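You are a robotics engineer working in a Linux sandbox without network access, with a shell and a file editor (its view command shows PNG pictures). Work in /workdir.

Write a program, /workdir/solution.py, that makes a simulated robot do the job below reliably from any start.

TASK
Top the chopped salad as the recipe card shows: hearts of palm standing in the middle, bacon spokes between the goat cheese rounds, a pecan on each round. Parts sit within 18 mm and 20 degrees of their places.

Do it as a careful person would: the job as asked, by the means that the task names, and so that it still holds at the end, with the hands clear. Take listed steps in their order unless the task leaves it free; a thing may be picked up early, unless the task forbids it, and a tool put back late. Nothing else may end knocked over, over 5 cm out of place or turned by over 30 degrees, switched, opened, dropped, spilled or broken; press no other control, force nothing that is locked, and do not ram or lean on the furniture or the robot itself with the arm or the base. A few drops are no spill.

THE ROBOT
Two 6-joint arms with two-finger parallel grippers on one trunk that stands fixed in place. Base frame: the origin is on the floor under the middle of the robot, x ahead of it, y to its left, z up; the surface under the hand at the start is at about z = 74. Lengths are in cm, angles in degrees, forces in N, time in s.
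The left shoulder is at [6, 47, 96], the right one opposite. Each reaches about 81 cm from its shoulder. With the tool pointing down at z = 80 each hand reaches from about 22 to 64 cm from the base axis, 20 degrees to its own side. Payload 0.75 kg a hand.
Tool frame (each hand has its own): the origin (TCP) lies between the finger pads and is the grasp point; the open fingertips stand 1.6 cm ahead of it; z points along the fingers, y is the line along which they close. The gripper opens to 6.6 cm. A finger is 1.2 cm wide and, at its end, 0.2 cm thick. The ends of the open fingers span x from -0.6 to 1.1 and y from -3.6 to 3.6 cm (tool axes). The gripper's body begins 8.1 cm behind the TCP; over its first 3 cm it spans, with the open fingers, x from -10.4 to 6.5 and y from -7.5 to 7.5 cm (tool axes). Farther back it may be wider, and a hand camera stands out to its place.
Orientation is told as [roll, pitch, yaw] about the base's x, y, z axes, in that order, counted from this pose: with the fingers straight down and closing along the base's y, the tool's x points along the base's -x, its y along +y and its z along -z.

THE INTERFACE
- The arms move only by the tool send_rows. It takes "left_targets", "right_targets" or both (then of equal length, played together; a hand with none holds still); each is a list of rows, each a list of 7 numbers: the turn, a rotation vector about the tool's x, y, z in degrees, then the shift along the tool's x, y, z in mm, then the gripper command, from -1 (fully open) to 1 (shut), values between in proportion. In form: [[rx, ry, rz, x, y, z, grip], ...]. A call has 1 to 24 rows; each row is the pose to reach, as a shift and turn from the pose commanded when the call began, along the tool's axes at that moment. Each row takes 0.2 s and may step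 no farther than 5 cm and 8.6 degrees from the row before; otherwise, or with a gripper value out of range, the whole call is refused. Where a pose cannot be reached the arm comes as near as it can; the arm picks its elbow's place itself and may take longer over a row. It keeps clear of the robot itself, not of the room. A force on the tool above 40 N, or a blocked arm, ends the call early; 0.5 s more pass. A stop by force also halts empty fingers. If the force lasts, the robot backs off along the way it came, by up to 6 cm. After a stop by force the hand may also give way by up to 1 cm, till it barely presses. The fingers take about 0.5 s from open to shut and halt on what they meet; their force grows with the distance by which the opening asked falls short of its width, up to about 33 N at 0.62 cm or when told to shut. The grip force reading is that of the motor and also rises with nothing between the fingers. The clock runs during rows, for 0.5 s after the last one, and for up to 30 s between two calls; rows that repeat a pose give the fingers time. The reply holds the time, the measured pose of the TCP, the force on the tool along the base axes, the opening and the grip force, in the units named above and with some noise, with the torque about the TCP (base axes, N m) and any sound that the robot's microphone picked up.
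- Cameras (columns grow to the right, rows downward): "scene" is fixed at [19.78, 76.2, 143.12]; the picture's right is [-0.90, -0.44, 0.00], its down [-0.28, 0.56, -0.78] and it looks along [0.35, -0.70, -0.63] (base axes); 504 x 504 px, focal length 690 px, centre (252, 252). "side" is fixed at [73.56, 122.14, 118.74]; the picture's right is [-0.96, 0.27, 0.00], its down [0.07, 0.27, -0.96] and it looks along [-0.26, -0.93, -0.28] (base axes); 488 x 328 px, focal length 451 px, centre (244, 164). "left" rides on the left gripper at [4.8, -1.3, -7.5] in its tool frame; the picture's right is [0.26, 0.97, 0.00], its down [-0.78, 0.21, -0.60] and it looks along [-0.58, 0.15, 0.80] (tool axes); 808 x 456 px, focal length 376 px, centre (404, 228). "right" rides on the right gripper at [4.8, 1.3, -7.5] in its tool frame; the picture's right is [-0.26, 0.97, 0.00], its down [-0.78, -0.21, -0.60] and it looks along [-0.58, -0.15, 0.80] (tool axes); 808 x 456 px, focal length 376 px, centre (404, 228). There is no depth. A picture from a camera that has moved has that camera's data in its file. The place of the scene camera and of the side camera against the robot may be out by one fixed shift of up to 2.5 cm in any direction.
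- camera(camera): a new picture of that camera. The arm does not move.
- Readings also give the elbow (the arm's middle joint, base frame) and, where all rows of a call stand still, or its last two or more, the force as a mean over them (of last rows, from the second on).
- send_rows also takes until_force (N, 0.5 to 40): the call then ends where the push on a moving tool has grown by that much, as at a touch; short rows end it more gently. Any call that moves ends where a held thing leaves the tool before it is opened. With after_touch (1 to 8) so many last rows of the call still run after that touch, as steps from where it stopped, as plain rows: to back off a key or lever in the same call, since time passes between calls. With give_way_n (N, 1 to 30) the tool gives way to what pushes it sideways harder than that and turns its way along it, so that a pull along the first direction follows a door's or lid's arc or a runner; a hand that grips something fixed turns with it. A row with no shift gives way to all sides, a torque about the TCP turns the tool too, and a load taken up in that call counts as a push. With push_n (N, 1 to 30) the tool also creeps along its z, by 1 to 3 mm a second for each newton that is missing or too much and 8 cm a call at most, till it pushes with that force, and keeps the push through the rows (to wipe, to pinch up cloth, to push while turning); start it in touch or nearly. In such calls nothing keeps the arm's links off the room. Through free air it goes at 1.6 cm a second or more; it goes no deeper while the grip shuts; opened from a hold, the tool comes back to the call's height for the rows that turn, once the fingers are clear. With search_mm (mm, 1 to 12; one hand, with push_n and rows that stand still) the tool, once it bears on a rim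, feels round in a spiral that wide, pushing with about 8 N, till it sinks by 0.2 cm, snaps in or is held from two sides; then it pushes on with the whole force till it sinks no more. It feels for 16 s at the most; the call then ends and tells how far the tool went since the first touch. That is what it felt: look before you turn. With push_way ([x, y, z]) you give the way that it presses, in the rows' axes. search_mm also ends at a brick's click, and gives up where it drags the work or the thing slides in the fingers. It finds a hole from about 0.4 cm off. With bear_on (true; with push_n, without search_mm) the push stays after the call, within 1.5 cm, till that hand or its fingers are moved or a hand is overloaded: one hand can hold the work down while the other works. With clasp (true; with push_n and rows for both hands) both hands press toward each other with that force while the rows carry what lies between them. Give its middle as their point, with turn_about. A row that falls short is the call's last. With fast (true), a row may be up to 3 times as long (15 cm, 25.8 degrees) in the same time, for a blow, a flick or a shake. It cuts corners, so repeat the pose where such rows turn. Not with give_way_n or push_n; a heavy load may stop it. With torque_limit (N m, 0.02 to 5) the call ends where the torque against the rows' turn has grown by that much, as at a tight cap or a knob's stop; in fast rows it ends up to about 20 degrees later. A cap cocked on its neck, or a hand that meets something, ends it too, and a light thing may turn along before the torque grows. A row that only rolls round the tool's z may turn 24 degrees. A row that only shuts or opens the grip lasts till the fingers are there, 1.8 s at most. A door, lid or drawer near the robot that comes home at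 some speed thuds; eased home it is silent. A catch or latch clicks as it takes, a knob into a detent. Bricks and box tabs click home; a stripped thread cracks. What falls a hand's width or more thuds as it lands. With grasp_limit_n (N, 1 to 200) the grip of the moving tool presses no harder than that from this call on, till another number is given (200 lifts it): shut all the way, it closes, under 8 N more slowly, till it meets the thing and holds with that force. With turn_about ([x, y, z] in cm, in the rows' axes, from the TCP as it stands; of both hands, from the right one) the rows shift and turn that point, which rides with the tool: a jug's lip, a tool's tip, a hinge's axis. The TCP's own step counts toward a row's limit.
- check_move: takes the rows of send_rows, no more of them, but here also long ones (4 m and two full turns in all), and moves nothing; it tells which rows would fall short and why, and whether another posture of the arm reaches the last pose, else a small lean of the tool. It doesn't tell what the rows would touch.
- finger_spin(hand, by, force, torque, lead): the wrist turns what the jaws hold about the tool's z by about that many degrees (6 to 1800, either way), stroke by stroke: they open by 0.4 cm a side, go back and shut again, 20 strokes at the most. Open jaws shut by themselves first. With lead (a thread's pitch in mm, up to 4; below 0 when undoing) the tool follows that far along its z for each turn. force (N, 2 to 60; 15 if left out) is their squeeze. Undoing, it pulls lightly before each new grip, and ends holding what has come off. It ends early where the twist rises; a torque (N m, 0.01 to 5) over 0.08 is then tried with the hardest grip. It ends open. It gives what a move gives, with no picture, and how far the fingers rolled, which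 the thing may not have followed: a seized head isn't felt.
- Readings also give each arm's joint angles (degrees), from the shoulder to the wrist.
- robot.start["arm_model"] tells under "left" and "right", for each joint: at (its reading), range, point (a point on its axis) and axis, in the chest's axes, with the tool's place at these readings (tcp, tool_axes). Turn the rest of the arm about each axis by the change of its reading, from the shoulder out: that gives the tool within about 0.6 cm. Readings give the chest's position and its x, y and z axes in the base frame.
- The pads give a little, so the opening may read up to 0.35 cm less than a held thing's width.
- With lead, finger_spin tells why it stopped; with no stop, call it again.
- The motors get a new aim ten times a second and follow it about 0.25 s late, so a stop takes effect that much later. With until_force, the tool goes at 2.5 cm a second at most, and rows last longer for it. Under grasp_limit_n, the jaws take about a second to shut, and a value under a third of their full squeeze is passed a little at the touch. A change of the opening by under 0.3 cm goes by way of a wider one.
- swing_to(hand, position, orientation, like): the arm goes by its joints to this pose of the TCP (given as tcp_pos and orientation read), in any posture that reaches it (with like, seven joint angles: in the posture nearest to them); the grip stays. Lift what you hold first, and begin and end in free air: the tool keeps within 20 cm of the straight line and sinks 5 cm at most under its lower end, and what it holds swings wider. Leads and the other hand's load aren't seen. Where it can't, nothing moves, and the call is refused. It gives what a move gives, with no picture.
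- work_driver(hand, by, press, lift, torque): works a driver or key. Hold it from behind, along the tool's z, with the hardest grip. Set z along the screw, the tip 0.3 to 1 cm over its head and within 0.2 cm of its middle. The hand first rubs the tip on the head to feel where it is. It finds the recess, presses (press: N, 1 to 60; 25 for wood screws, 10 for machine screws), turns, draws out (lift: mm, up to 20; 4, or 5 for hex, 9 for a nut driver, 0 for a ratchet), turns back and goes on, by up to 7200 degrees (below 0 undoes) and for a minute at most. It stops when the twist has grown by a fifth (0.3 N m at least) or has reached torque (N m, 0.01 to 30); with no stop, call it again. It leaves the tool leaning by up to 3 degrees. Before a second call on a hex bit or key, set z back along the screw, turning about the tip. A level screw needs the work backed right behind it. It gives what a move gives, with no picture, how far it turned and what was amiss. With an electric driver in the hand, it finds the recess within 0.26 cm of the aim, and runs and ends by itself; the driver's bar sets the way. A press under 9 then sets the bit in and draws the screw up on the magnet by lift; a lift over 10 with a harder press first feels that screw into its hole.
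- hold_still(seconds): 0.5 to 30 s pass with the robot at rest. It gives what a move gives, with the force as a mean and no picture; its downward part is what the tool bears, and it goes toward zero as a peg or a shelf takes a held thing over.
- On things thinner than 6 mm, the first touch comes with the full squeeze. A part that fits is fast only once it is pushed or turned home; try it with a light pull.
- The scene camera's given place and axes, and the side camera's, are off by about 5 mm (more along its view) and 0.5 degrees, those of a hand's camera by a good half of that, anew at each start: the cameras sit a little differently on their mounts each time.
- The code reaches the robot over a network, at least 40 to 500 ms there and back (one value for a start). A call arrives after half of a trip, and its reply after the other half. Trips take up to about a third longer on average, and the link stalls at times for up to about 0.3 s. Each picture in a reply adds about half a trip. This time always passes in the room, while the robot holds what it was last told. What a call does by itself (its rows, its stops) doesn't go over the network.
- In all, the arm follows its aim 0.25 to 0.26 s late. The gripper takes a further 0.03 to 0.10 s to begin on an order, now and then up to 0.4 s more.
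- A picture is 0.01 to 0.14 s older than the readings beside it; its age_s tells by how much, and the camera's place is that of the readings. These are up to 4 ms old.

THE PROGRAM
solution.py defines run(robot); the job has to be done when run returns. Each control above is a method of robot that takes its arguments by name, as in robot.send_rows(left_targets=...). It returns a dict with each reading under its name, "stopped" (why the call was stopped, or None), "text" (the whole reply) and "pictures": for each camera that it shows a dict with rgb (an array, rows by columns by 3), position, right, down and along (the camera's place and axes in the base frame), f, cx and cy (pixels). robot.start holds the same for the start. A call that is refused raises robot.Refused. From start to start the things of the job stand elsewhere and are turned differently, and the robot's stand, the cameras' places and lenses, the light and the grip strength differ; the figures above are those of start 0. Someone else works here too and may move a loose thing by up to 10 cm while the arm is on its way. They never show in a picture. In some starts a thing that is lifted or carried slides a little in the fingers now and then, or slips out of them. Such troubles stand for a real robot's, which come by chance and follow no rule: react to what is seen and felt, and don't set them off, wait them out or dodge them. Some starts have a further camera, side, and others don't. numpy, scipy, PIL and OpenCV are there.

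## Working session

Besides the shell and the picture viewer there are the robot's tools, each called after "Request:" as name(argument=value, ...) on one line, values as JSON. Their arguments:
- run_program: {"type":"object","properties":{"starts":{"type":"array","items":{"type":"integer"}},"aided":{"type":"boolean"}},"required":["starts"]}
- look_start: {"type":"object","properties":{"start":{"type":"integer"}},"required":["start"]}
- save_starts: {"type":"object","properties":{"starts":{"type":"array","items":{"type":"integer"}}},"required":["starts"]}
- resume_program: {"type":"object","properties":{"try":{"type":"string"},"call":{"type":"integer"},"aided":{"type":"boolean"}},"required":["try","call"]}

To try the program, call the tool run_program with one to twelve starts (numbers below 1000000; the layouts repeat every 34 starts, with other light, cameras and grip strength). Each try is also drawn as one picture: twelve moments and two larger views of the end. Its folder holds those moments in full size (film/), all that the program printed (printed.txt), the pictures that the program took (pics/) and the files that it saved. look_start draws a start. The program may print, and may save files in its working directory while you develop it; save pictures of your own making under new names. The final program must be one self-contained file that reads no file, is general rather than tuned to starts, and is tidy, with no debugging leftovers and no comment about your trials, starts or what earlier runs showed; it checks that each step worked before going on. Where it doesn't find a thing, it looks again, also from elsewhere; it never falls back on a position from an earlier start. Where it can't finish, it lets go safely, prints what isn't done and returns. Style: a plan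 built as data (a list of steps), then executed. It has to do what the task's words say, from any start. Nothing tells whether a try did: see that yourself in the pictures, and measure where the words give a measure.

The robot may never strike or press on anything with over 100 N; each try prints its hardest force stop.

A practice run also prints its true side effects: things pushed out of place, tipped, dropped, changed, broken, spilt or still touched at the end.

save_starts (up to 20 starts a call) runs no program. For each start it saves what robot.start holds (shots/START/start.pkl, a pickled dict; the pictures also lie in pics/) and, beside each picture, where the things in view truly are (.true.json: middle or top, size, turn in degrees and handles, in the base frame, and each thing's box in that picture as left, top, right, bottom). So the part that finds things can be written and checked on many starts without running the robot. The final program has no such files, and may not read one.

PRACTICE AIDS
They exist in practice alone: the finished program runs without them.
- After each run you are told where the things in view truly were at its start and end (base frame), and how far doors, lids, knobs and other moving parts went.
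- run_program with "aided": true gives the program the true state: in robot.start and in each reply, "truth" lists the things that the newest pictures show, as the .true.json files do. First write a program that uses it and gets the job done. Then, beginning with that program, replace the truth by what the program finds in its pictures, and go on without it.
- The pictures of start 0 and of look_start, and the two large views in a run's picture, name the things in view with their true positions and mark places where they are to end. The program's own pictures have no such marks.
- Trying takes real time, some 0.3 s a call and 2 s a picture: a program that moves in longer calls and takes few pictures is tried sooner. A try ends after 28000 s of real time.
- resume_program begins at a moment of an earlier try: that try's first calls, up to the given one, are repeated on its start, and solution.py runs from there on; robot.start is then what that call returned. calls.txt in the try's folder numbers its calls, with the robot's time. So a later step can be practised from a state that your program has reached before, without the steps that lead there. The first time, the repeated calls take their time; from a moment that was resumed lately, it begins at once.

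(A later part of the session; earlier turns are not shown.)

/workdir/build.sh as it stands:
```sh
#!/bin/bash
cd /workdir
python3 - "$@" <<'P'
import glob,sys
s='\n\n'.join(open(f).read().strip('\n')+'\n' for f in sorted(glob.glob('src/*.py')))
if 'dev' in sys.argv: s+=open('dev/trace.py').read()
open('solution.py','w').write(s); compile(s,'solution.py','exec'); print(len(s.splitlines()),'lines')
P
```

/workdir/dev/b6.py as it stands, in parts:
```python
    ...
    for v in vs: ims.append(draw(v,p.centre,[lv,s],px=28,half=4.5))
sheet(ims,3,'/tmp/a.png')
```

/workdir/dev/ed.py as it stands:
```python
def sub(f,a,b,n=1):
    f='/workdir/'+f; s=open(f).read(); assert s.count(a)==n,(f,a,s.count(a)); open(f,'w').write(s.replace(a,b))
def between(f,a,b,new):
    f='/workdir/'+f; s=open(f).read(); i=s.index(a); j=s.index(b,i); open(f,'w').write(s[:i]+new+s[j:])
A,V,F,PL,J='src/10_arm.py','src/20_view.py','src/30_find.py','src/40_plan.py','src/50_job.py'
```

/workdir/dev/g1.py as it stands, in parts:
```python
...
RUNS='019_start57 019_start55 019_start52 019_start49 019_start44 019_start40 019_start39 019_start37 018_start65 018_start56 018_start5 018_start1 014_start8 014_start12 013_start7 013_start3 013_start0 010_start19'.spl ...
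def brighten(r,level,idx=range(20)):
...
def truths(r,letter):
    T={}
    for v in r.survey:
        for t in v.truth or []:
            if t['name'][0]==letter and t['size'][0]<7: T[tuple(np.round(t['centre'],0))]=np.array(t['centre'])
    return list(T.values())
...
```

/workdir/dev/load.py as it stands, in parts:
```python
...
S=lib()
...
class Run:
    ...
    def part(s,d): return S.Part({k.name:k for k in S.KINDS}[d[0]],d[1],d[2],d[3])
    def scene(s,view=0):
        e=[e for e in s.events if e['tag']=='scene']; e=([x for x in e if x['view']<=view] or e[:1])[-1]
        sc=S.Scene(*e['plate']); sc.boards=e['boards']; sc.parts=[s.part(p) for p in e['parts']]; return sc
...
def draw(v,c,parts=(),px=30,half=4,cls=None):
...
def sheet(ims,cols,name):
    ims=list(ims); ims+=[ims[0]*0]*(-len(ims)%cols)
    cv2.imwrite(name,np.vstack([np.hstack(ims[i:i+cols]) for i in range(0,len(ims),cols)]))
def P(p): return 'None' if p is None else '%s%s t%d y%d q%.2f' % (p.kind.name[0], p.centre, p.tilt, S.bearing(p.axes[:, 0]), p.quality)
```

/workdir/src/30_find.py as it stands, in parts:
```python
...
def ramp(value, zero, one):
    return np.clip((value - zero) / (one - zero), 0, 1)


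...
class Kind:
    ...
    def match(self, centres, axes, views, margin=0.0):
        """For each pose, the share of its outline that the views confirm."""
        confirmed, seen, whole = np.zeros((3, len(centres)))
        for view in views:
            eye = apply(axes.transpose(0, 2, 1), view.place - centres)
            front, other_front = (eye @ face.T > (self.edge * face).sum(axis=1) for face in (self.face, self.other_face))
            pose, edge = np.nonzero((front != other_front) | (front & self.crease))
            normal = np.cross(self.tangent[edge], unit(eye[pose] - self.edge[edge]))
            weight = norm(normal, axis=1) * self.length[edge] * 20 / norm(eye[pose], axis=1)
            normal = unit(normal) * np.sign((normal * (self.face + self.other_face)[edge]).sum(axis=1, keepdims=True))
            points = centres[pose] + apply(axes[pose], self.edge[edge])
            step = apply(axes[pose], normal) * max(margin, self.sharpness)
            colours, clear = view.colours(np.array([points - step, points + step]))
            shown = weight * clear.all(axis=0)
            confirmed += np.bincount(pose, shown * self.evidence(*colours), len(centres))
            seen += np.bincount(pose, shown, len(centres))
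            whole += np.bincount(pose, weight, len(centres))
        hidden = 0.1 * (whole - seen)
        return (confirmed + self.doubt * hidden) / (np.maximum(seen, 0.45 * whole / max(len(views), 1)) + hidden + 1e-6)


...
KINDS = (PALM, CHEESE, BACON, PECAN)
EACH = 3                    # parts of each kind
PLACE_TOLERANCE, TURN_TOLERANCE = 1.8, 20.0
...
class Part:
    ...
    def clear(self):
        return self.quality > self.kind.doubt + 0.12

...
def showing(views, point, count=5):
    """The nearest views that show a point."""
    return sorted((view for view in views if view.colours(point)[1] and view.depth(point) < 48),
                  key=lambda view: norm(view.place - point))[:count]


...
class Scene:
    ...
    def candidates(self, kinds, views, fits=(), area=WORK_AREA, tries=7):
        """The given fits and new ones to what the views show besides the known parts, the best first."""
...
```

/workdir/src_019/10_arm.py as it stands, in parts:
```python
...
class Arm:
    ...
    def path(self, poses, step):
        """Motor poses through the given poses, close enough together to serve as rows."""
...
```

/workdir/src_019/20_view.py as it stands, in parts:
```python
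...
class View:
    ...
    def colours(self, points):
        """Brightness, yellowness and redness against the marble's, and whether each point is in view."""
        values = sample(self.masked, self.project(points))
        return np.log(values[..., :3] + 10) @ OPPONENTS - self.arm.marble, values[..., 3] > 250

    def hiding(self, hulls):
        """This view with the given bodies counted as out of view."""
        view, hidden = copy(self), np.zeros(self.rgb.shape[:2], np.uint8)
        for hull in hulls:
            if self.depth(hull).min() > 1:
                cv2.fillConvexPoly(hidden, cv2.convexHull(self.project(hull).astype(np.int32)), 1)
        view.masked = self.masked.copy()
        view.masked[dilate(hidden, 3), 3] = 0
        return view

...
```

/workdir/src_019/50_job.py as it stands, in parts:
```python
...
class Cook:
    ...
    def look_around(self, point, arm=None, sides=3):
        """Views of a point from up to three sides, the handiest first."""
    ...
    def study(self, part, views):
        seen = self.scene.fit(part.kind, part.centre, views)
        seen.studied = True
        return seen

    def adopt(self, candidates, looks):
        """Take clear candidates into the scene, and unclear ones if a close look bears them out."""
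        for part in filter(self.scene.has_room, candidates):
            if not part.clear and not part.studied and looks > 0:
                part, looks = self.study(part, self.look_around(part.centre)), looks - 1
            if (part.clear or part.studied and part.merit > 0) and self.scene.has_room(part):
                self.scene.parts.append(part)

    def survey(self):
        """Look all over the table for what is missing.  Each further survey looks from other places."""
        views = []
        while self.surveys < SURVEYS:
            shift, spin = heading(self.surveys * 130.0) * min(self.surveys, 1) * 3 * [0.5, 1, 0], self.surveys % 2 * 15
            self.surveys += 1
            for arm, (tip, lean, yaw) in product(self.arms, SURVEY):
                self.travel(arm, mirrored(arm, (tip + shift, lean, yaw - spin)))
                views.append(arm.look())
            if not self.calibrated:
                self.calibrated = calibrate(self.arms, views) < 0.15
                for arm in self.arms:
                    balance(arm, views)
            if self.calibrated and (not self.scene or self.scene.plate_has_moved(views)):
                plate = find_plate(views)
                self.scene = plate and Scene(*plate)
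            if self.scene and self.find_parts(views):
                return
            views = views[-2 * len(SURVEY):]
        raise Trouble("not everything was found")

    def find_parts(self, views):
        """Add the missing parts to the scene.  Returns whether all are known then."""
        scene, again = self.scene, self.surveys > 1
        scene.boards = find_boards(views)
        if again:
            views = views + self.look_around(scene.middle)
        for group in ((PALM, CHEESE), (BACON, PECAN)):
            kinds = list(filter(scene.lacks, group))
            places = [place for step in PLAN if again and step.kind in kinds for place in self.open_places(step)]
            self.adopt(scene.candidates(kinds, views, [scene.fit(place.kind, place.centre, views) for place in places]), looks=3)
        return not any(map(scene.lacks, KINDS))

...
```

```bash
cd /workdir; cat > dev/g5.py <<'E'
# cache the pale candidates of each survey, at three exposures
import sys; sys.path.insert(0,'dev')
from g1 import *
from numpy.linalg import norm
L={S.PALM:'h',S.CHEESE:'g'}; out={}
for n in RUNS[int(sys.argv[1])::2]:
    for level in (0,235):
        r=Run(n); brighten(r,level); sc=r.scene(); sc.parts=[]
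        C=sc.candidates(list(L),r.survey)
        out[n,level]=[((c.kind.name,c.centre,c.axes,c.quality),any(norm((c.centre-t)[:2])<1.9 for t in truths(r,L[c.kind]))) for c in C]
pickle.dump(out,open('cache/g5_%s.pkl'%sys.argv[1],'wb'))
E
export OMP_NUM_THREADS=1; time (python3 dev/g5.py 0 & python3 dev/g5.py 1; wait)
cat > dev/g6.py <<'E'
import sys; sys.path.insert(0,'dev')
from g1 import *
D={**pickle.load(open('cache/g5_0.pkl','rb')),**pickle.load(open('cache/g5_1.pkl','rb'))}
ims=[];ims2=[]
for (n,level),C in D.items():
    bad=[(d,t) for d,t in C if (not t and d[3]>0.425) or (t and d[3]<0.43)]
    if not bad: continue
    r=Run(n); brighten(r,level)
    for d,t in bad:
        p=r.part(d); print(n,level,t,P(p))
        for v in (S.showing(r.survey,p.centre)*3)[:3]:
            im=draw(v,p.centre,[p],px=20); cv2.putText(im,'%s %s %d'%(n[9:],d[0][0],100*d[3]),(2,14),0,0.5,(0,0,255),1); (ims2 if t else ims).append(im)
sheet(ims[:45],9,'/tmp/a.png'); sheet(ims2[:45],9,'/tmp/b.png')
E
python3 dev/g6.py
```

```text
019_start57 0 False h[72.66 13.86 75.44] t89 y73 q0.44
019_start57 235 False h[72.8  13.7  75.44] t89 y72 q0.45
019_start39 235 True h[58.19 35.82 75.45] t0 y-34 q0.42
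019_start39 235 True h[35.47 21.27 76.31] t0 y-11 q0.41
018_start65 0 False h[77.74 27.48 75.24] t89 y163 q0.45
018_start65 235 False h[78.29 27.42 75.43] t0 y-8 q0.49
018_start65 235 True h[28.16 32.49 75.29] t89 y65 q0.42
014_start8 235 False h[44.55  7.43 77.81] t0 y-12 q0.44
013_start7 235 True h[38.21 41.43 76.24] t0 y-19 q0.37
013_start0 0 False h[75.27 22.4  75.54] t0 y-20 q0.45
013_start0 235 False h[75.22 22.34 75.62] t0 y-24 q0.45
013_start0 235 True h[34.96 15.99 75.11] t0 y-5 q0.42
019_start55 235 True g[59.25 54.25 74.78] t0 y-40 q0.38
019_start37 235 True h[32.96 44.2  75.06] t89 y-34 q0.35
014_start12 235 True h[37.11 40.11 75.32] t0 y-24 q0.39
013_start3 235 True g[49.57 45.44 75.65] t10 y-5 q0.43
013_start3 235 True h[59.55 31.76 75.34] t0 y-37 q0.41
013_start3 235 True h[33.   44.27 74.99] t89 y-32 q0.37
010_start19 0 False g[55.54  8.4  77.45] t89 y102 q0.45
010_start19 235 False g[55.55  8.4  77.49] t89 y102 q0.45
010_start19 235 True h[40.66 21.48 75.39] t0 y-21 q0.39
010_start19 235 True g[52.98 48.68 75.29] t15 y-30 q0.39
real	4m21.153s
user	8m29.703s
sys	0m3.150s
```

View /tmp/a.png

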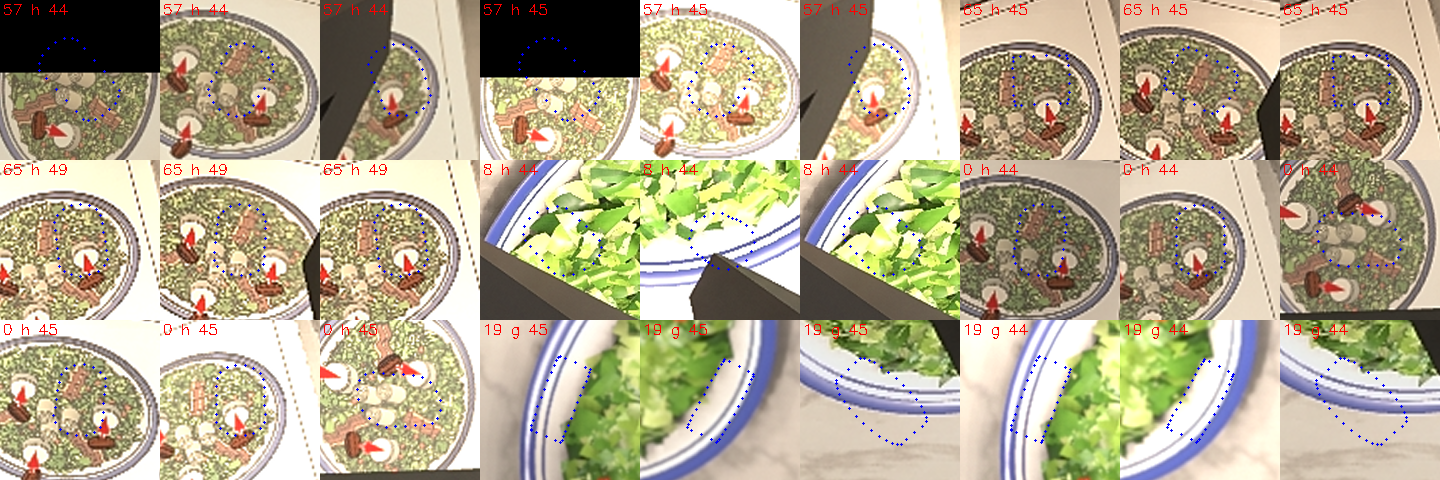

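View /tmp/b.png

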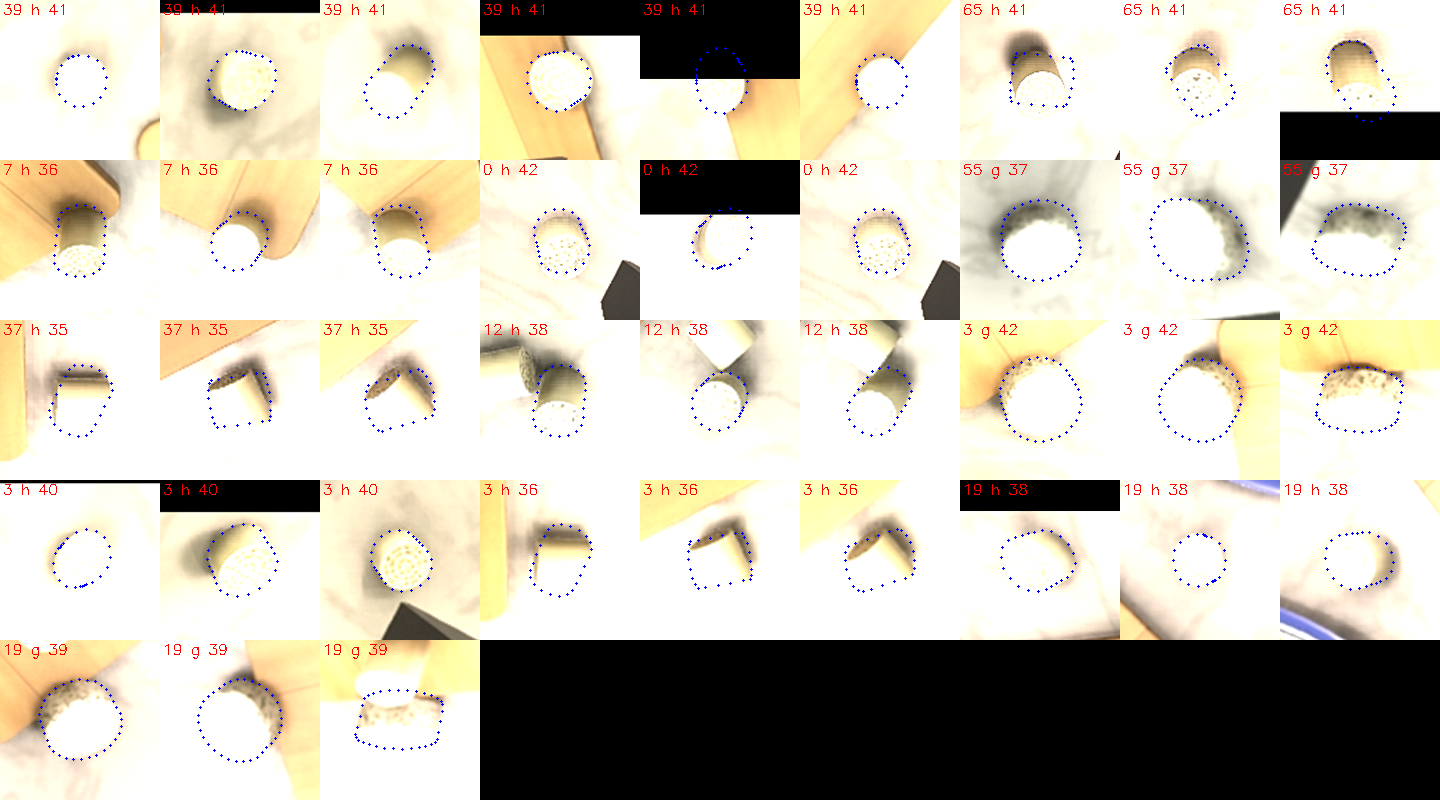

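```bash
cd /workdir; PYTHONPATH=dev python3 - <<'E'
from ed import *
sub(V,'''    def hiding(self, hulls):''','''    def glare(self, colours):
        """How nearly colours are washed out to plain white."""
        return ramp(np.exp(colours[..., 0] + self.arm.marble[0]) - 10, 244, 253)

    def hiding(self, hulls):''')
sub(F,"shown = weight * clear.all(axis=0)\n","shown = weight * clear.all(axis=0) * (1 - GLARE * view.glare(colours).min(axis=0))\n")
sub(F,"EACH = 3 ","GLARE = 0.7\nEACH = 3 ")
E
cat > dev/g7.py <<'E'
import sys; sys.path.insert(0,'dev')
from g1 import *
D={**pickle.load(open('cache/g5_0.pkl','rb')),**pickle.load(open('cache/g5_1.pkl','rb'))}
G=(0,0.5,0.75,0.9); T=[];Fa=[]
for (n,level),C in D.items():
    r=Run(n); brighten(r,level)
    for d,t in C:
        p=r.part(d); vs=S.showing(r.survey,p.centre); q=[]
        for g in G:
            S.GLARE=g; q.append(p.kind.match(p.centre[None],p.axes[None],vs)[0])
        (T if t else Fa).append(q)
T,Fa=np.array(T),np.array(Fa)
for i,g in enumerate(G): print(g,np.sort(T[:,i])[:14],np.sort(Fa[:,i])[::-1][:14])
E
OMP_NUM_THREADS=1 python3 dev/g7.py
```

```text
0 [0.35 0.37 0.37 0.38 0.38 0.39 0.39 0.41 0.42 0.42 0.42 0.42 0.43 0.43] [0.58 0.57 0.51 0.5  0.49 0.49 0.49 0.48 0.46 0.46 0.45 0.45 0.45 0.44]
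0.5 [0.4  0.4  0.42 0.42 0.44 0.45 0.45 0.45 0.45 0.46 0.46 0.46 0.46 0.46] [0.58 0.58 0.51 0.51 0.5  0.49 0.49 0.49 0.46 0.46 0.46 0.45 0.45 0.45]
0.75 [0.42 0.42 0.44 0.45 0.46 0.46 0.46 0.46 0.46 0.47 0.47 0.47 0.48 0.48] [0.58 0.58 0.53 0.51 0.5  0.49 0.49 0.49 0.47 0.46 0.46 0.46 0.45 0.45]
0.9 [0.43 0.43 0.45 0.46 0.46 0.47 0.47 0.47 0.47 0.48 0.48 0.48 0.49 0.49] [0.59 0.58 0.54 0.51 0.5  0.49 0.49 0.49 0.47 0.47 0.46 0.46 0.45 0.45]
```

```bash
cd /workdir; PYTHONPATH=dev python3 - <<'E'
from ed import *
sub(F,"(1 - GLARE * view.glare(colours).min(axis=0))\n","(1 - 0.75 * view.glare(colours).min(axis=0))\n")
sub(F,"GLARE = 0.7\n","")
E
mv cache/g5_0.pkl cache/g5_0a.pkl; mv cache/g5_1.pkl cache/g5_1a.pkl
export OMP_NUM_THREADS=1; time (python3 dev/g5.py 0 & python3 dev/g5.py 1; wait)
cat > dev/g8.py <<'E'
import pickle,numpy as np
np.set_printoptions(precision=2,suppress=True,linewidth=200)
for s in ('a',''):
    D={**pickle.load(open('cache/g5_0%s.pkl'%s,'rb')),**pickle.load(open('cache/g5_1%s.pkl'%s,'rb'))}
    T=sorted(d[3] for C in D.values() for d,t in C if t); F=sorted(d[3] for C in D.values() for d,t in C if not t)[::-1]
    E=[];flip=0
    for (n,l),C in D.items():
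        if l:
            for d,t in C:
                if t:
                    o=min((o for o,t0 in D[n,0] if t0),key=lambda o:np.linalg.norm(o[1]-d[1])); E.append(np.linalg.norm(o[1]-d[1])); flip+=abs(abs(o[2][2,2])-abs(d[2][2,2]))>0.3
    print(len(T),np.array(T[:12]),np.array(F[:12]),np.sort(E)[::-1][:10],flip)
E
python3 dev/g8.py
```

```text
215 [0.35 0.37 0.37 0.38 0.39 0.39 0.39 0.41 0.41 0.42 0.42 0.42] [0.49 0.45 0.45 0.45 0.45 0.45 0.45 0.44 0.44 0.42 0.42 0.42] [0.58 0.36 0.27 0.26 0.26 0.25 0.25 0.24 0.23 0.18] 1
216 [0.42 0.43 0.44 0.45 0.45 0.45 0.46 0.46 0.46 0.47 0.47 0.48] [0.49 0.46 0.45 0.45 0.45 0.45 0.45 0.44 0.44 0.44 0.43 0.43] [0.57 0.36 0.28 0.27 0.24 0.22 0.2  0.17 0.16 0.15] 1
real	4m1.485s
user	7m48.131s
sys	0m2.266s
```

```bash
cd /workdir; ls shots/0 shots/0/pics; python3 - <<'E'
import json,glob,numpy as np
from collections import defaultdict
D=defaultdict(list)
for s in range(34):
    T={}
    for f in glob.glob('shots/%d/**/*.true.json'%s,recursive=True):
        j=json.load(open(f)); j=j if isinstance(j,list) else j.get('things',j)
        for t in j:
            c=t.get('centre') or t.get('middle') or t.get('top')
            T[t['name'],tuple(np.round(c))]=(c,t.get('size'),t.get('yaw'))
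    for (n,_),v in T.items(): D[n.rstrip('0123456789_ ')].append((s,*v))
for n,L in D.items():
    c=np.array([l[1] for l in L]); print(n,len(L),c.min(0),c.max(0),L[0][2])
E
```

```text
shots/0:
pics
start.pkl

shots/0/pics:
000_left.json
000_left.png
000_left.true.json
000_right.json
000_right.png
000_right.true.json
000_scene.json
000_scene.png
000_scene.true.json
000_side.json
000_side.png
000_side.true.json
salad plate 34 [41.8 -9.5 75.4] [61.7  6.4 75.4] [27.0, 26.6, 2.8]
heart of palm piece 102 [26.2  4.1 75.2] [75.3 50.1 76.3] [2.4, 2.4, 2.6]
bacon strip 101 [ 28.1 -53.1  74.5] [74.4  1.2 75.5] [6.2, 2.2, 1.0]
goat cheese round 102 [41.9 11.3 74.8] [69.8 54.2 75.8] [3.8, 3.8, 1.6]
candied pecan 102 [ 35.4 -50.3  74.5] [ 57.3 -12.2  75.5] [3.6, 2.1, 0.9]
white prep board 33 [ 44.2 -40.8  74.5] [ 59.6 -22.1  74.5] [23.0, 17.0, 1.0]
maple prep board 28 [39.2 18.5 74.5] [57.2 38.  74.5] [23.0, 17.0, 1.0]
```

```bash
cd /workdir; PYTHONPATH=dev python3 - <<'E'
from ed import *
between(J,"    def adopt(self","    def survey(self",'''    def adopt(self, candidates, looks):
        """Take candidates into the scene, the best first: clear ones, and unclear ones that a close look bears out."""
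        while candidates := sorted(filter(self.scene.has_room, candidates), key=lambda part: part.merit):
            part = candidates.pop()
            if part.clear or part.studied and part.merit > 0:
                self.scene.parts.append(part)
            elif not part.studied and looks > 0:
                candidates.append(self.study(part, self.look_around(part.centre)))
                looks -= 1

''')
sub(J,"for place in places]), looks=3)","for place in places]), looks=5)")
E
./build.sh dev
```

```text
1505 lines
```

Request:
run_program(starts=[39,2,9,11,13,16,17,20], aided=true)

```text
start 39: the program ran to its end; ended at 2124 s after 941 calls; force stops 0; side effects: none; picture: runs/020_start39/film.png
truly, at the start (base frame, cm): salad plate middle [58.3, -4.4, 75.4], turned -92.0 degrees; heart of palm piece middle [57.6, 36.5, 75.3], turned -80.0 degrees; heart of palm piece middle [34.9, 21.8, 76.3], turned -144.0 degrees; heart of palm piece middle [63.9, 32.6, 75.3], turned -59.0 degrees; bacon strip middle [36.9, 1.2, 74.5], turned -13.0 degrees; bacon strip middle [55.3, -52.4, 74.5], turned 32.0 degrees; bacon strip middle [63.9, -23.3, 74.5], turned 67.0 degrees; goat cheese round middle [49.0, 31.9, 75.8], turned -2.0 degrees; goat cheese round middle [47.8, 24.8, 75.8], turned -14.0 degrees; goat cheese round middle [46.7, 17.7, 75.8], turned -6.0 degrees; candied pecan middle [42.1, -22.9, 75.4], turned 96.0 degrees; candied pecan middle [43.7, -32.6, 75.5], turned 103.0 degrees; candied pecan middle [41.8, -41.9, 75.5], turned 1.0 degrees; maple prep board middle [43.9, 25.5, 74.5], turned -99.0 degrees; white prep board middle [46.8, -34.8, 74.5], turned -92.0 degrees
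truly, at the end (base frame, cm): salad plate middle [58.1, -4.3, 75.4], turned -94.0 degrees; heart of palm piece middle [60.0, -4.5, 78.1], turned -123.0 degrees; heart of palm piece middle [56.3, -3.3, 78.1], turned 116.0 degrees; heart of palm piece middle [57.2, -6.2, 78.1], turned -58.0 degrees; bacon strip middle [51.0, -3.7, 77.3], turned 176.0 degrees; bacon strip middle [61.0, -10.4, 77.3], turned -64.0 degrees; bacon strip middle [62.2, 1.2, 77.3], turned 56.0 degrees; goat cheese round middle [53.5, -10.0, 77.6], turned -16.0 degrees; goat cheese round middle [55.1, 1.6, 77.6], turned -44.0 degrees; goat cheese round middle [64.3, -5.1, 77.6], turned -83.0 degrees; candied pecan middle [64.9, -5.3, 78.9], turned -15.0 degrees; candied pecan middle [47.4, -1.1, 75.9], turned 95.0 degrees; candied pecan middle [53.3, -9.5, 78.9], turned -132.0 degrees; white prep board middle [46.8, -35.0, 74.5], turned -92.0 degrees; maple prep board middle [43.8, 25.5, 74.5], turned -99.0 degrees
Not finished: the parts would not stay in their places. Not in place: 1 x pecan

start 2: the program ran to its end; ended at 970 s after 445 calls; force stops 0; side effects: none; picture: runs/020_start2/film.png
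truly, at the start (base frame, cm): salad plate middle [53.7, 6.4, 75.4], turned -91.0 degrees; heart of palm piece middle [35.0, 13.9, 75.3], turned 106.0 degrees; heart of palm piece middle [28.8, 35.6, 75.3], turned -92.0 degrees; heart of palm piece middle [44.6, 37.3, 76.3], turned -9.0 degrees; bacon strip middle [58.5, -18.9, 75.5], turned 34.0 degrees; bacon strip middle [34.2, -38.1, 74.5], turned -171.0 degrees; bacon strip middle [60.2, -25.2, 75.5], turned -159.0 degrees; goat cheese round middle [65.3, 48.8, 74.8], turned -24.0 degrees; goat cheese round middle [55.0, 33.5, 75.8], turned -5.0 degrees; goat cheese round middle [54.3, 24.3, 75.8], turned 81.0 degrees; candied pecan middle [46.1, -18.6, 75.5], turned 13.0 degrees; candied pecan middle [45.6, -23.6, 75.5], turned -9.0 degrees; candied pecan middle [47.6, -32.9, 75.5], turned 9.0 degrees; maple prep board middle [51.0, 33.5, 74.5], turned -90.0 degrees; white prep board middle [51.5, -25.2, 74.5], turned -84.0 degrees
truly, at the end (base frame, cm): salad plate middle [53.7, 6.4, 75.4], turned -91.0 degrees; heart of palm piece middle [55.7, 6.7, 78.1], turned 72.0 degrees; heart of palm piece middle [52.3, 8.4, 78.1], turned 1.0 degrees; heart of palm piece middle [52.6, 4.6, 78.1], turned -28.0 degrees; bacon strip middle [57.2, 12.2, 77.3], turned 56.0 degrees; bacon strip middle [57.0, 0.9, 77.3], turned -64.0 degrees; bacon strip middle [47.5, 6.6, 77.3], turned 175.0 degrees; goat cheese round middle [50.4, 12.3, 77.6], turned -22.0 degrees; goat cheese round middle [50.6, 0.7, 77.6], turned -116.0 degrees; goat cheese round middle [59.9, 7.3, 77.6], turned 125.0 degrees; candied pecan middle [50.5, -0.4, 78.9], turned 54.0 degrees; candied pecan middle [60.0, 7.3, 78.9], turned 1.0 degrees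; candied pecan middle [50.4, 12.3, 78.9], turned -60.0 degrees; maple prep board middle [51.0, 33.5, 74.5], turned -90.0 degrees; white prep board middle [51.1, -25.1, 74.5], turned -85.0 degrees
The salad is topped.

start 9: the program ran to its end; ended at 850 s after 424 calls; force stops 0; side effects: none; picture: runs/020_start9/film.png
truly, at the start (base frame, cm): salad plate middle [55.4, 5.3, 75.4], turned -86.0 degrees; heart of palm piece middle [34.2, 42.5, 75.3], turned 91.0 degrees; heart of palm piece middle [37.4, 11.0, 75.3], turned -118.0 degrees; heart of palm piece middle [47.2, 26.0, 76.3], turned -158.0 degrees; bacon strip middle [54.7, -17.8, 75.0], turned -3.0 degrees; bacon strip middle [31.3, 0.6, 74.5], turned 178.0 degrees; bacon strip middle [64.9, -24.5, 74.5], turned -169.0 degrees; goat cheese round middle [63.7, 40.3, 74.8], turned 140.0 degrees; goat cheese round middle [51.1, 36.1, 75.8], turned 1.0 degrees; goat cheese round middle [51.8, 29.0, 75.8], turned 9.0 degrees; candied pecan middle [39.5, -16.1, 75.5], turned -21.0 degrees; candied pecan middle [40.4, -27.0, 75.5], turned 8.0 degrees; candied pecan middle [43.1, -34.0, 75.5], turned 70.0 degrees; maple prep board middle [47.1, 35.7, 74.5], turned -84.0 degrees; white prep board middle [45.0, -26.0, 74.5], turned -77.0 degrees
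truly, at the end (base frame, cm): salad plate middle [55.4, 5.3, 75.4], turned -86.0 degrees; heart of palm piece middle [54.1, 7.1, 78.1], turned -4.0 degrees; heart of palm piece middle [57.6, 5.6, 78.1], turned -166.0 degrees; heart of palm piece middle [54.3, 3.6, 78.1], turned -176.0 degrees; bacon strip middle [58.3, 11.4, 77.3], turned 63.0 degrees; bacon strip middle [59.0, 0.1, 77.3], turned -57.0 degrees; bacon strip middle [48.3, 4.8, 77.3], turned -175.0 degrees; goat cheese round middle [51.6, 11.0, 77.6], turned 134.0 degrees; goat cheese round middle [52.2, -0.5, 77.6], turned -98.0 degrees; goat cheese round middle [62.1, 5.9, 77.6], turned -34.0 degrees; candied pecan middle [52.0, -0.8, 78.9], turned -116.0 degrees; candied pecan middle [61.9, 6.6, 78.9], turned -171.0 degrees; candied pecan middle [51.5, 10.9, 78.9], turned 125.0 degrees; white prep board middle [44.9, -26.1, 74.5], turned -77.0 degrees; maple prep board middle [47.1, 35.7, 74.5], turned -84.0 degrees
The salad is topped.

start 11: the program ran to its end; ended at 899 s after 472 calls; force stops 0; side effects: none; picture: runs/020_start11/film.png
truly, at the start (base frame, cm): salad plate middle [57.5, 5.9, 75.4], turned -86.0 degrees; heart of palm piece middle [32.6, 43.7, 75.3], turned 29.0 degrees; heart of palm piece middle [41.9, 31.2, 75.3], turned -22.0 degrees; heart of palm piece middle [52.8, 32.7, 76.3], turned -63.0 degrees; bacon strip middle [68.9, -30.1, 75.1], turned -138.0 degrees; bacon strip middle [38.7, -38.9, 74.5], turned -159.0 degrees; bacon strip middle [28.6, -15.0, 74.5], turned -30.0 degrees; goat cheese round middle [48.5, 49.6, 74.8], turned -19.0 degrees; goat cheese round middle [60.6, 36.5, 75.8], turned 12.0 degrees; goat cheese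 round middle [62.8, 29.6, 75.8], turned 20.0 degrees; candied pecan middle [50.3, -20.5, 75.5], turned 22.0 degrees; candied pecan middle [53.2, -24.9, 75.5], turned -108.0 degrees; candied pecan middle [53.9, -34.4, 75.5], turned 18.0 degrees; maple prep board middle [56.8, 35.3, 74.5], turned -73.0 degrees; white prep board middle [56.6, -26.2, 74.5], turned -75.0 degrees
truly, at the end (base frame, cm): salad plate middle [57.5, 5.9, 75.4], turned -86.0 degrees; heart of palm piece middle [56.4, 8.0, 78.1], turned -87.0 degrees; heart of palm piece middle [56.2, 3.9, 78.1], turned 82.0 degrees; heart of palm piece middle [59.5, 6.4, 78.1], turned -170.0 degrees; bacon strip middle [51.1, 5.4, 77.3], turned -174.0 degrees; bacon strip middle [61.1, 0.5, 77.3], turned -56.0 degrees; bacon strip middle [60.5, 12.0, 77.3], turned 65.0 degrees; goat cheese round middle [53.6, 11.3, 77.6], turned 35.0 degrees; goat cheese round middle [54.3, 0.0, 77.6], turned -82.0 degrees; goat cheese round middle [64.3, 6.4, 77.6], turned -16.0 degrees; candied pecan middle [64.0, 6.4, 78.9], turned -173.0 degrees; candied pecan middle [53.9, -0.1, 78.9], turned -112.0 degrees; candied pecan middle [53.5, 11.6, 78.9], turned 126.0 degrees; maple prep board middle [56.8, 35.3, 74.5], turned -73.0 degrees; white prep board middle [56.8, -26.0, 74.5], turned -75.0 degrees
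The salad is topped.

start 13: the program ran to its end; ended at 839 s after 441 calls; force stops 0; side effects: none; picture: runs/020_start13/film.png
truly, at the start (base frame, cm): salad plate middle [54.5, 4.3, 75.4], turned 89.0 degrees; heart of palm piece middle [53.9, 25.8, 76.3], turned 45.0 degrees; heart of palm piece middle [45.3, 36.7, 76.3], turned -111.0 degrees; heart of palm piece middle [36.4, 21.7, 75.3], turned -38.0 degrees; bacon strip middle [35.4, -36.7, 74.5], turned -40.0 degrees; bacon strip middle [46.4, -41.0, 74.5], turned 28.0 degrees; bacon strip middle [58.9, -15.2, 75.5], turned -129.0 degrees; goat cheese round middle [59.0, 41.6, 75.8], turned 111.0 degrees; goat cheese round middle [56.7, 35.9, 75.8], turned -16.0 degrees; goat cheese round middle [57.1, 30.4, 75.8], turned 165.0 degrees; candied pecan middle [46.3, -16.3, 75.5], turned 7.0 degrees; candied pecan middle [46.3, -23.5, 75.5], turned -5.0 degrees; candied pecan middle [46.3, -30.7, 75.5], turned 3.0 degrees; white prep board middle [51.0, -23.5, 74.5], turned -90.0 degrees
truly, at the end (base frame, cm): salad plate middle [54.5, 4.3, 75.4], turned 89.0 degrees; heart of palm piece middle [55.5, 2.5, 78.1], turned 98.0 degrees; heart of palm piece middle [52.2, 4.2, 78.1], turned 178.0 degrees; heart of palm piece middle [55.4, 6.0, 78.1], turned -130.0 degrees; bacon strip middle [60.7, 4.0, 77.3], turned -7.0 degrees; bacon strip middle [51.2, 9.8, 77.3], turned 119.0 degrees; bacon strip middle [51.2, -1.6, 77.3], turned -120.0 degrees; goat cheese round middle [47.6, 4.1, 77.6], turned -174.0 degrees; goat cheese round middle [57.6, 10.2, 77.6], turned -111.0 degrees; goat cheese round middle [57.8, -1.9, 77.6], turned 61.0 degrees; candied pecan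 middle [58.3, -2.3, 78.9], turned -60.0 degrees; candied pecan middle [47.7, 3.1, 78.9], turned 0.0 degrees; candied pecan middle [57.8, 10.2, 78.9], turned 55.0 degrees; maple prep board middle [52.8, 36.7, 74.5], turned -101.0 degrees; white prep board middle [51.0, -23.2, 74.5], turned -90.0 degrees
The salad is topped.

start 16: the program ran to its end; ended at 1190 s after 531 calls; force stops 0; side effects: none; picture: runs/020_start16/film.png
truly, at the start (base frame, cm): salad plate middle [57.1, 5.1, 75.4], turned -92.0 degrees; heart of palm piece middle [35.4, 19.3, 75.3], turned -1.0 degrees; heart of palm piece middle [70.0, 26.5, 75.3], turned -31.0 degrees; heart of palm piece middle [45.3, 50.1, 75.3], turned 161.0 degrees; bacon strip middle [65.9, -14.8, 74.5], turned 10.0 degrees; bacon strip middle [46.8, -39.1, 74.5], turned -20.0 degrees; bacon strip middle [37.4, -30.1, 74.5], turned -147.0 degrees; goat cheese round middle [54.4, 40.8, 75.8], turned 25.0 degrees; goat cheese round middle [56.4, 32.9, 75.8], turned 68.0 degrees; goat cheese round middle [55.1, 25.4, 75.8], turned 1.0 degrees; candied pecan middle [46.1, -12.9, 75.5], turned -106.0 degrees; candied pecan middle [46.3, -23.5, 75.5], turned -5.0 degrees; candied pecan middle [46.3, -30.7, 75.5], turned 3.0 degrees; maple prep board middle [51.3, 32.7, 74.5], turned -92.0 degrees; white prep board middle [51.0, -23.5, 74.5], turned -90.0 degrees
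truly, at the end (base frame, cm): salad plate middle [57.1, 5.2, 75.4], turned -92.0 degrees; heart of palm piece middle [58.4, 5.3, 78.1], turned 127.0 degrees; heart of palm piece middle [56.1, 6.8, 78.1], turned -93.0 degrees; heart of palm piece middle [56.2, 3.5, 78.1], turned 179.0 degrees; bacon strip middle [50.3, 5.3, 77.3], turned 179.0 degrees; bacon strip middle [60.1, -0.9, 77.3], turned -65.0 degrees; bacon strip middle [60.4, 10.4, 77.3], turned 57.0 degrees; goat cheese round middle [53.5, 10.8, 77.6], turned 64.0 degrees; goat cheese round middle [53.2, -0.7, 77.6], turned 91.0 degrees; goat cheese round middle [63.4, 5.0, 77.6], turned 88.0 degrees; candied pecan middle [53.4, 11.1, 78.9], turned -62.0 degrees; candied pecan middle [53.2, -1.0, 78.9], turned -126.0 degrees; candied pecan middle [63.3, 4.9, 78.9], turned 180.0 degrees; maple prep board middle [51.3, 32.8, 74.5], turned -92.0 degrees; white prep board middle [51.0, -23.5, 74.5], turned -90.0 degrees
The salad is topped.

start 17: the program ran to its end; ended at 878 s after 459 calls; force stops 0; side effects: none; picture: runs/020_start17/film.png
truly, at the start (base frame, cm): salad plate middle [53.9, 5.7, 75.4], turned -91.0 degrees; heart of palm piece middle [39.1, 32.3, 75.3], turned -33.0 degrees; heart of palm piece middle [64.4, 24.3, 75.3], turned -16.0 degrees; heart of palm piece middle [31.1, 14.1, 75.3], turned 94.0 degrees; bacon strip middle [38.9, -40.2, 74.5], turned 93.0 degrees; bacon strip middle [63.3, -17.5, 74.5], turned 3.0 degrees; bacon strip middle [54.7, -26.4, 75.5], turned -166.0 degrees; goat cheese round middle [55.6, 45.8, 75.5], turned 84.0 degrees; goat cheese round middle [56.2, 39.4, 75.8], turned 7.0 degrees; goat cheese round middle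 [55.0, 26.3, 75.8], turned 3.0 degrees; candied pecan middle [43.0, -15.1, 75.5], turned 9.0 degrees; candied pecan middle [44.3, -21.9, 75.5], turned 111.0 degrees; candied pecan middle [43.6, -29.5, 75.5], turned 5.0 degrees; maple prep board middle [51.0, 33.5, 74.5], turned -90.0 degrees; white prep board middle [48.0, -22.1, 74.5], turned -88.0 degrees
truly, at the end (base frame, cm): salad plate middle [53.9, 5.7, 75.4], turned -91.0 degrees; heart of palm piece middle [52.8, 7.6, 78.1], turned -117.0 degrees; heart of palm piece middle [55.6, 5.7, 78.1], turned -57.0 degrees; heart of palm piece middle [52.5, 4.0, 78.1], turned 33.0 degrees; bacon strip middle [57.1, -0.1, 77.3], turned -63.0 degrees; bacon strip middle [47.1, 5.8, 77.3], turned 179.0 degrees; bacon strip middle [57.2, 11.3, 77.3], turned 60.0 degrees; goat cheese round middle [60.8, 6.0, 77.6], turned -41.0 degrees; goat cheese round middle [50.5, 11.5, 77.6], turned 31.0 degrees; goat cheese round middle [50.2, -0.1, 77.6], turned -112.0 degrees; candied pecan middle [50.2, -0.2, 78.9], turned 60.0 degrees; candied pecan middle [50.5, 11.4, 78.9], turned 121.0 degrees; candied pecan middle [60.6, 6.3, 78.9], turned -175.0 degrees; maple prep board middle [51.0, 33.5, 74.5], turned -90.0 degrees; white prep board middle [48.4, -22.0, 74.5], turned -88.0 degrees
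The salad is topped.

start 20: the program ran to its end; ended at 2007 s after 870 calls; force stops 0; side effects: none; picture: runs/020_start20/film.png
truly, at the start (base frame, cm): salad plate middle [44.1, -4.9, 75.4], turned -172.0 degrees; heart of palm piece middle [40.9, 15.2, 76.3], turned -72.0 degrees; heart of palm piece middle [67.9, 29.9, 75.3], turned -73.0 degrees; heart of palm piece middle [62.8, 25.9, 75.3], turned 69.0 degrees; bacon strip middle [32.4, -44.0, 74.5], turned -149.0 degrees; bacon strip middle [53.2, -43.2, 75.5], turned 9.0 degrees; bacon strip middle [66.3, -26.3, 75.2], turned -8.0 degrees; goat cheese round middle [47.7, 39.0, 75.8], turned 68.0 degrees; goat cheese round middle [48.3, 27.7, 75.8], turned 8.0 degrees; goat cheese round middle [50.0, 20.7, 75.8], turned 16.0 degrees; candied pecan middle [51.2, -26.7, 75.5], turned -9.0 degrees; candied pecan middle [49.8, -31.9, 75.5], turned -61.0 degrees; candied pecan middle [47.3, -40.6, 75.5], turned -13.0 degrees; maple prep board middle [44.4, 26.8, 74.5], turned -77.0 degrees; white prep board middle [53.7, -34.9, 74.5], turned -106.0 degrees
truly, at the end (base frame, cm): salad plate middle [44.1, -4.9, 75.4], turned -172.0 degrees; heart of palm piece middle [45.4, -3.8, 78.1], turned 66.0 degrees; heart of palm piece middle [44.5, -7.0, 78.1], turned -153.0 degrees; heart of palm piece middle [42.8, -4.2, 78.1], turned 51.0 degrees; bacon strip middle [43.2, 1.4, 77.3], turned 100.0 degrees; bacon strip middle [50.5, -7.6, 77.3], turned -22.0 degrees; bacon strip middle [39.0, -8.9, 77.3], turned -144.0 degrees; goat cheese round middle [44.9, -11.5, 77.6], turned -108.0 degrees; goat cheese round middle [37.7, -2.5, 77.6], turned -34.0 degrees; goat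 cheese round middle [27.6, 3.5, 74.8], turned 71.0 degrees; candied pecan middle [27.7, 3.4, 76.1], turned 171.0 degrees; candied pecan middle [37.8, -2.7, 78.9], turned -23.0 degrees; candied pecan middle [45.1, -11.5, 78.9], turned -84.0 degrees; maple prep board middle [44.4, 27.0, 74.5], turned -78.0 degrees; white prep board middle [53.7, -34.9, 74.5], turned -105.0 degrees
Not finished: not everything was found. Not in place: 1 x goat cheese round, 1 x pecan
```

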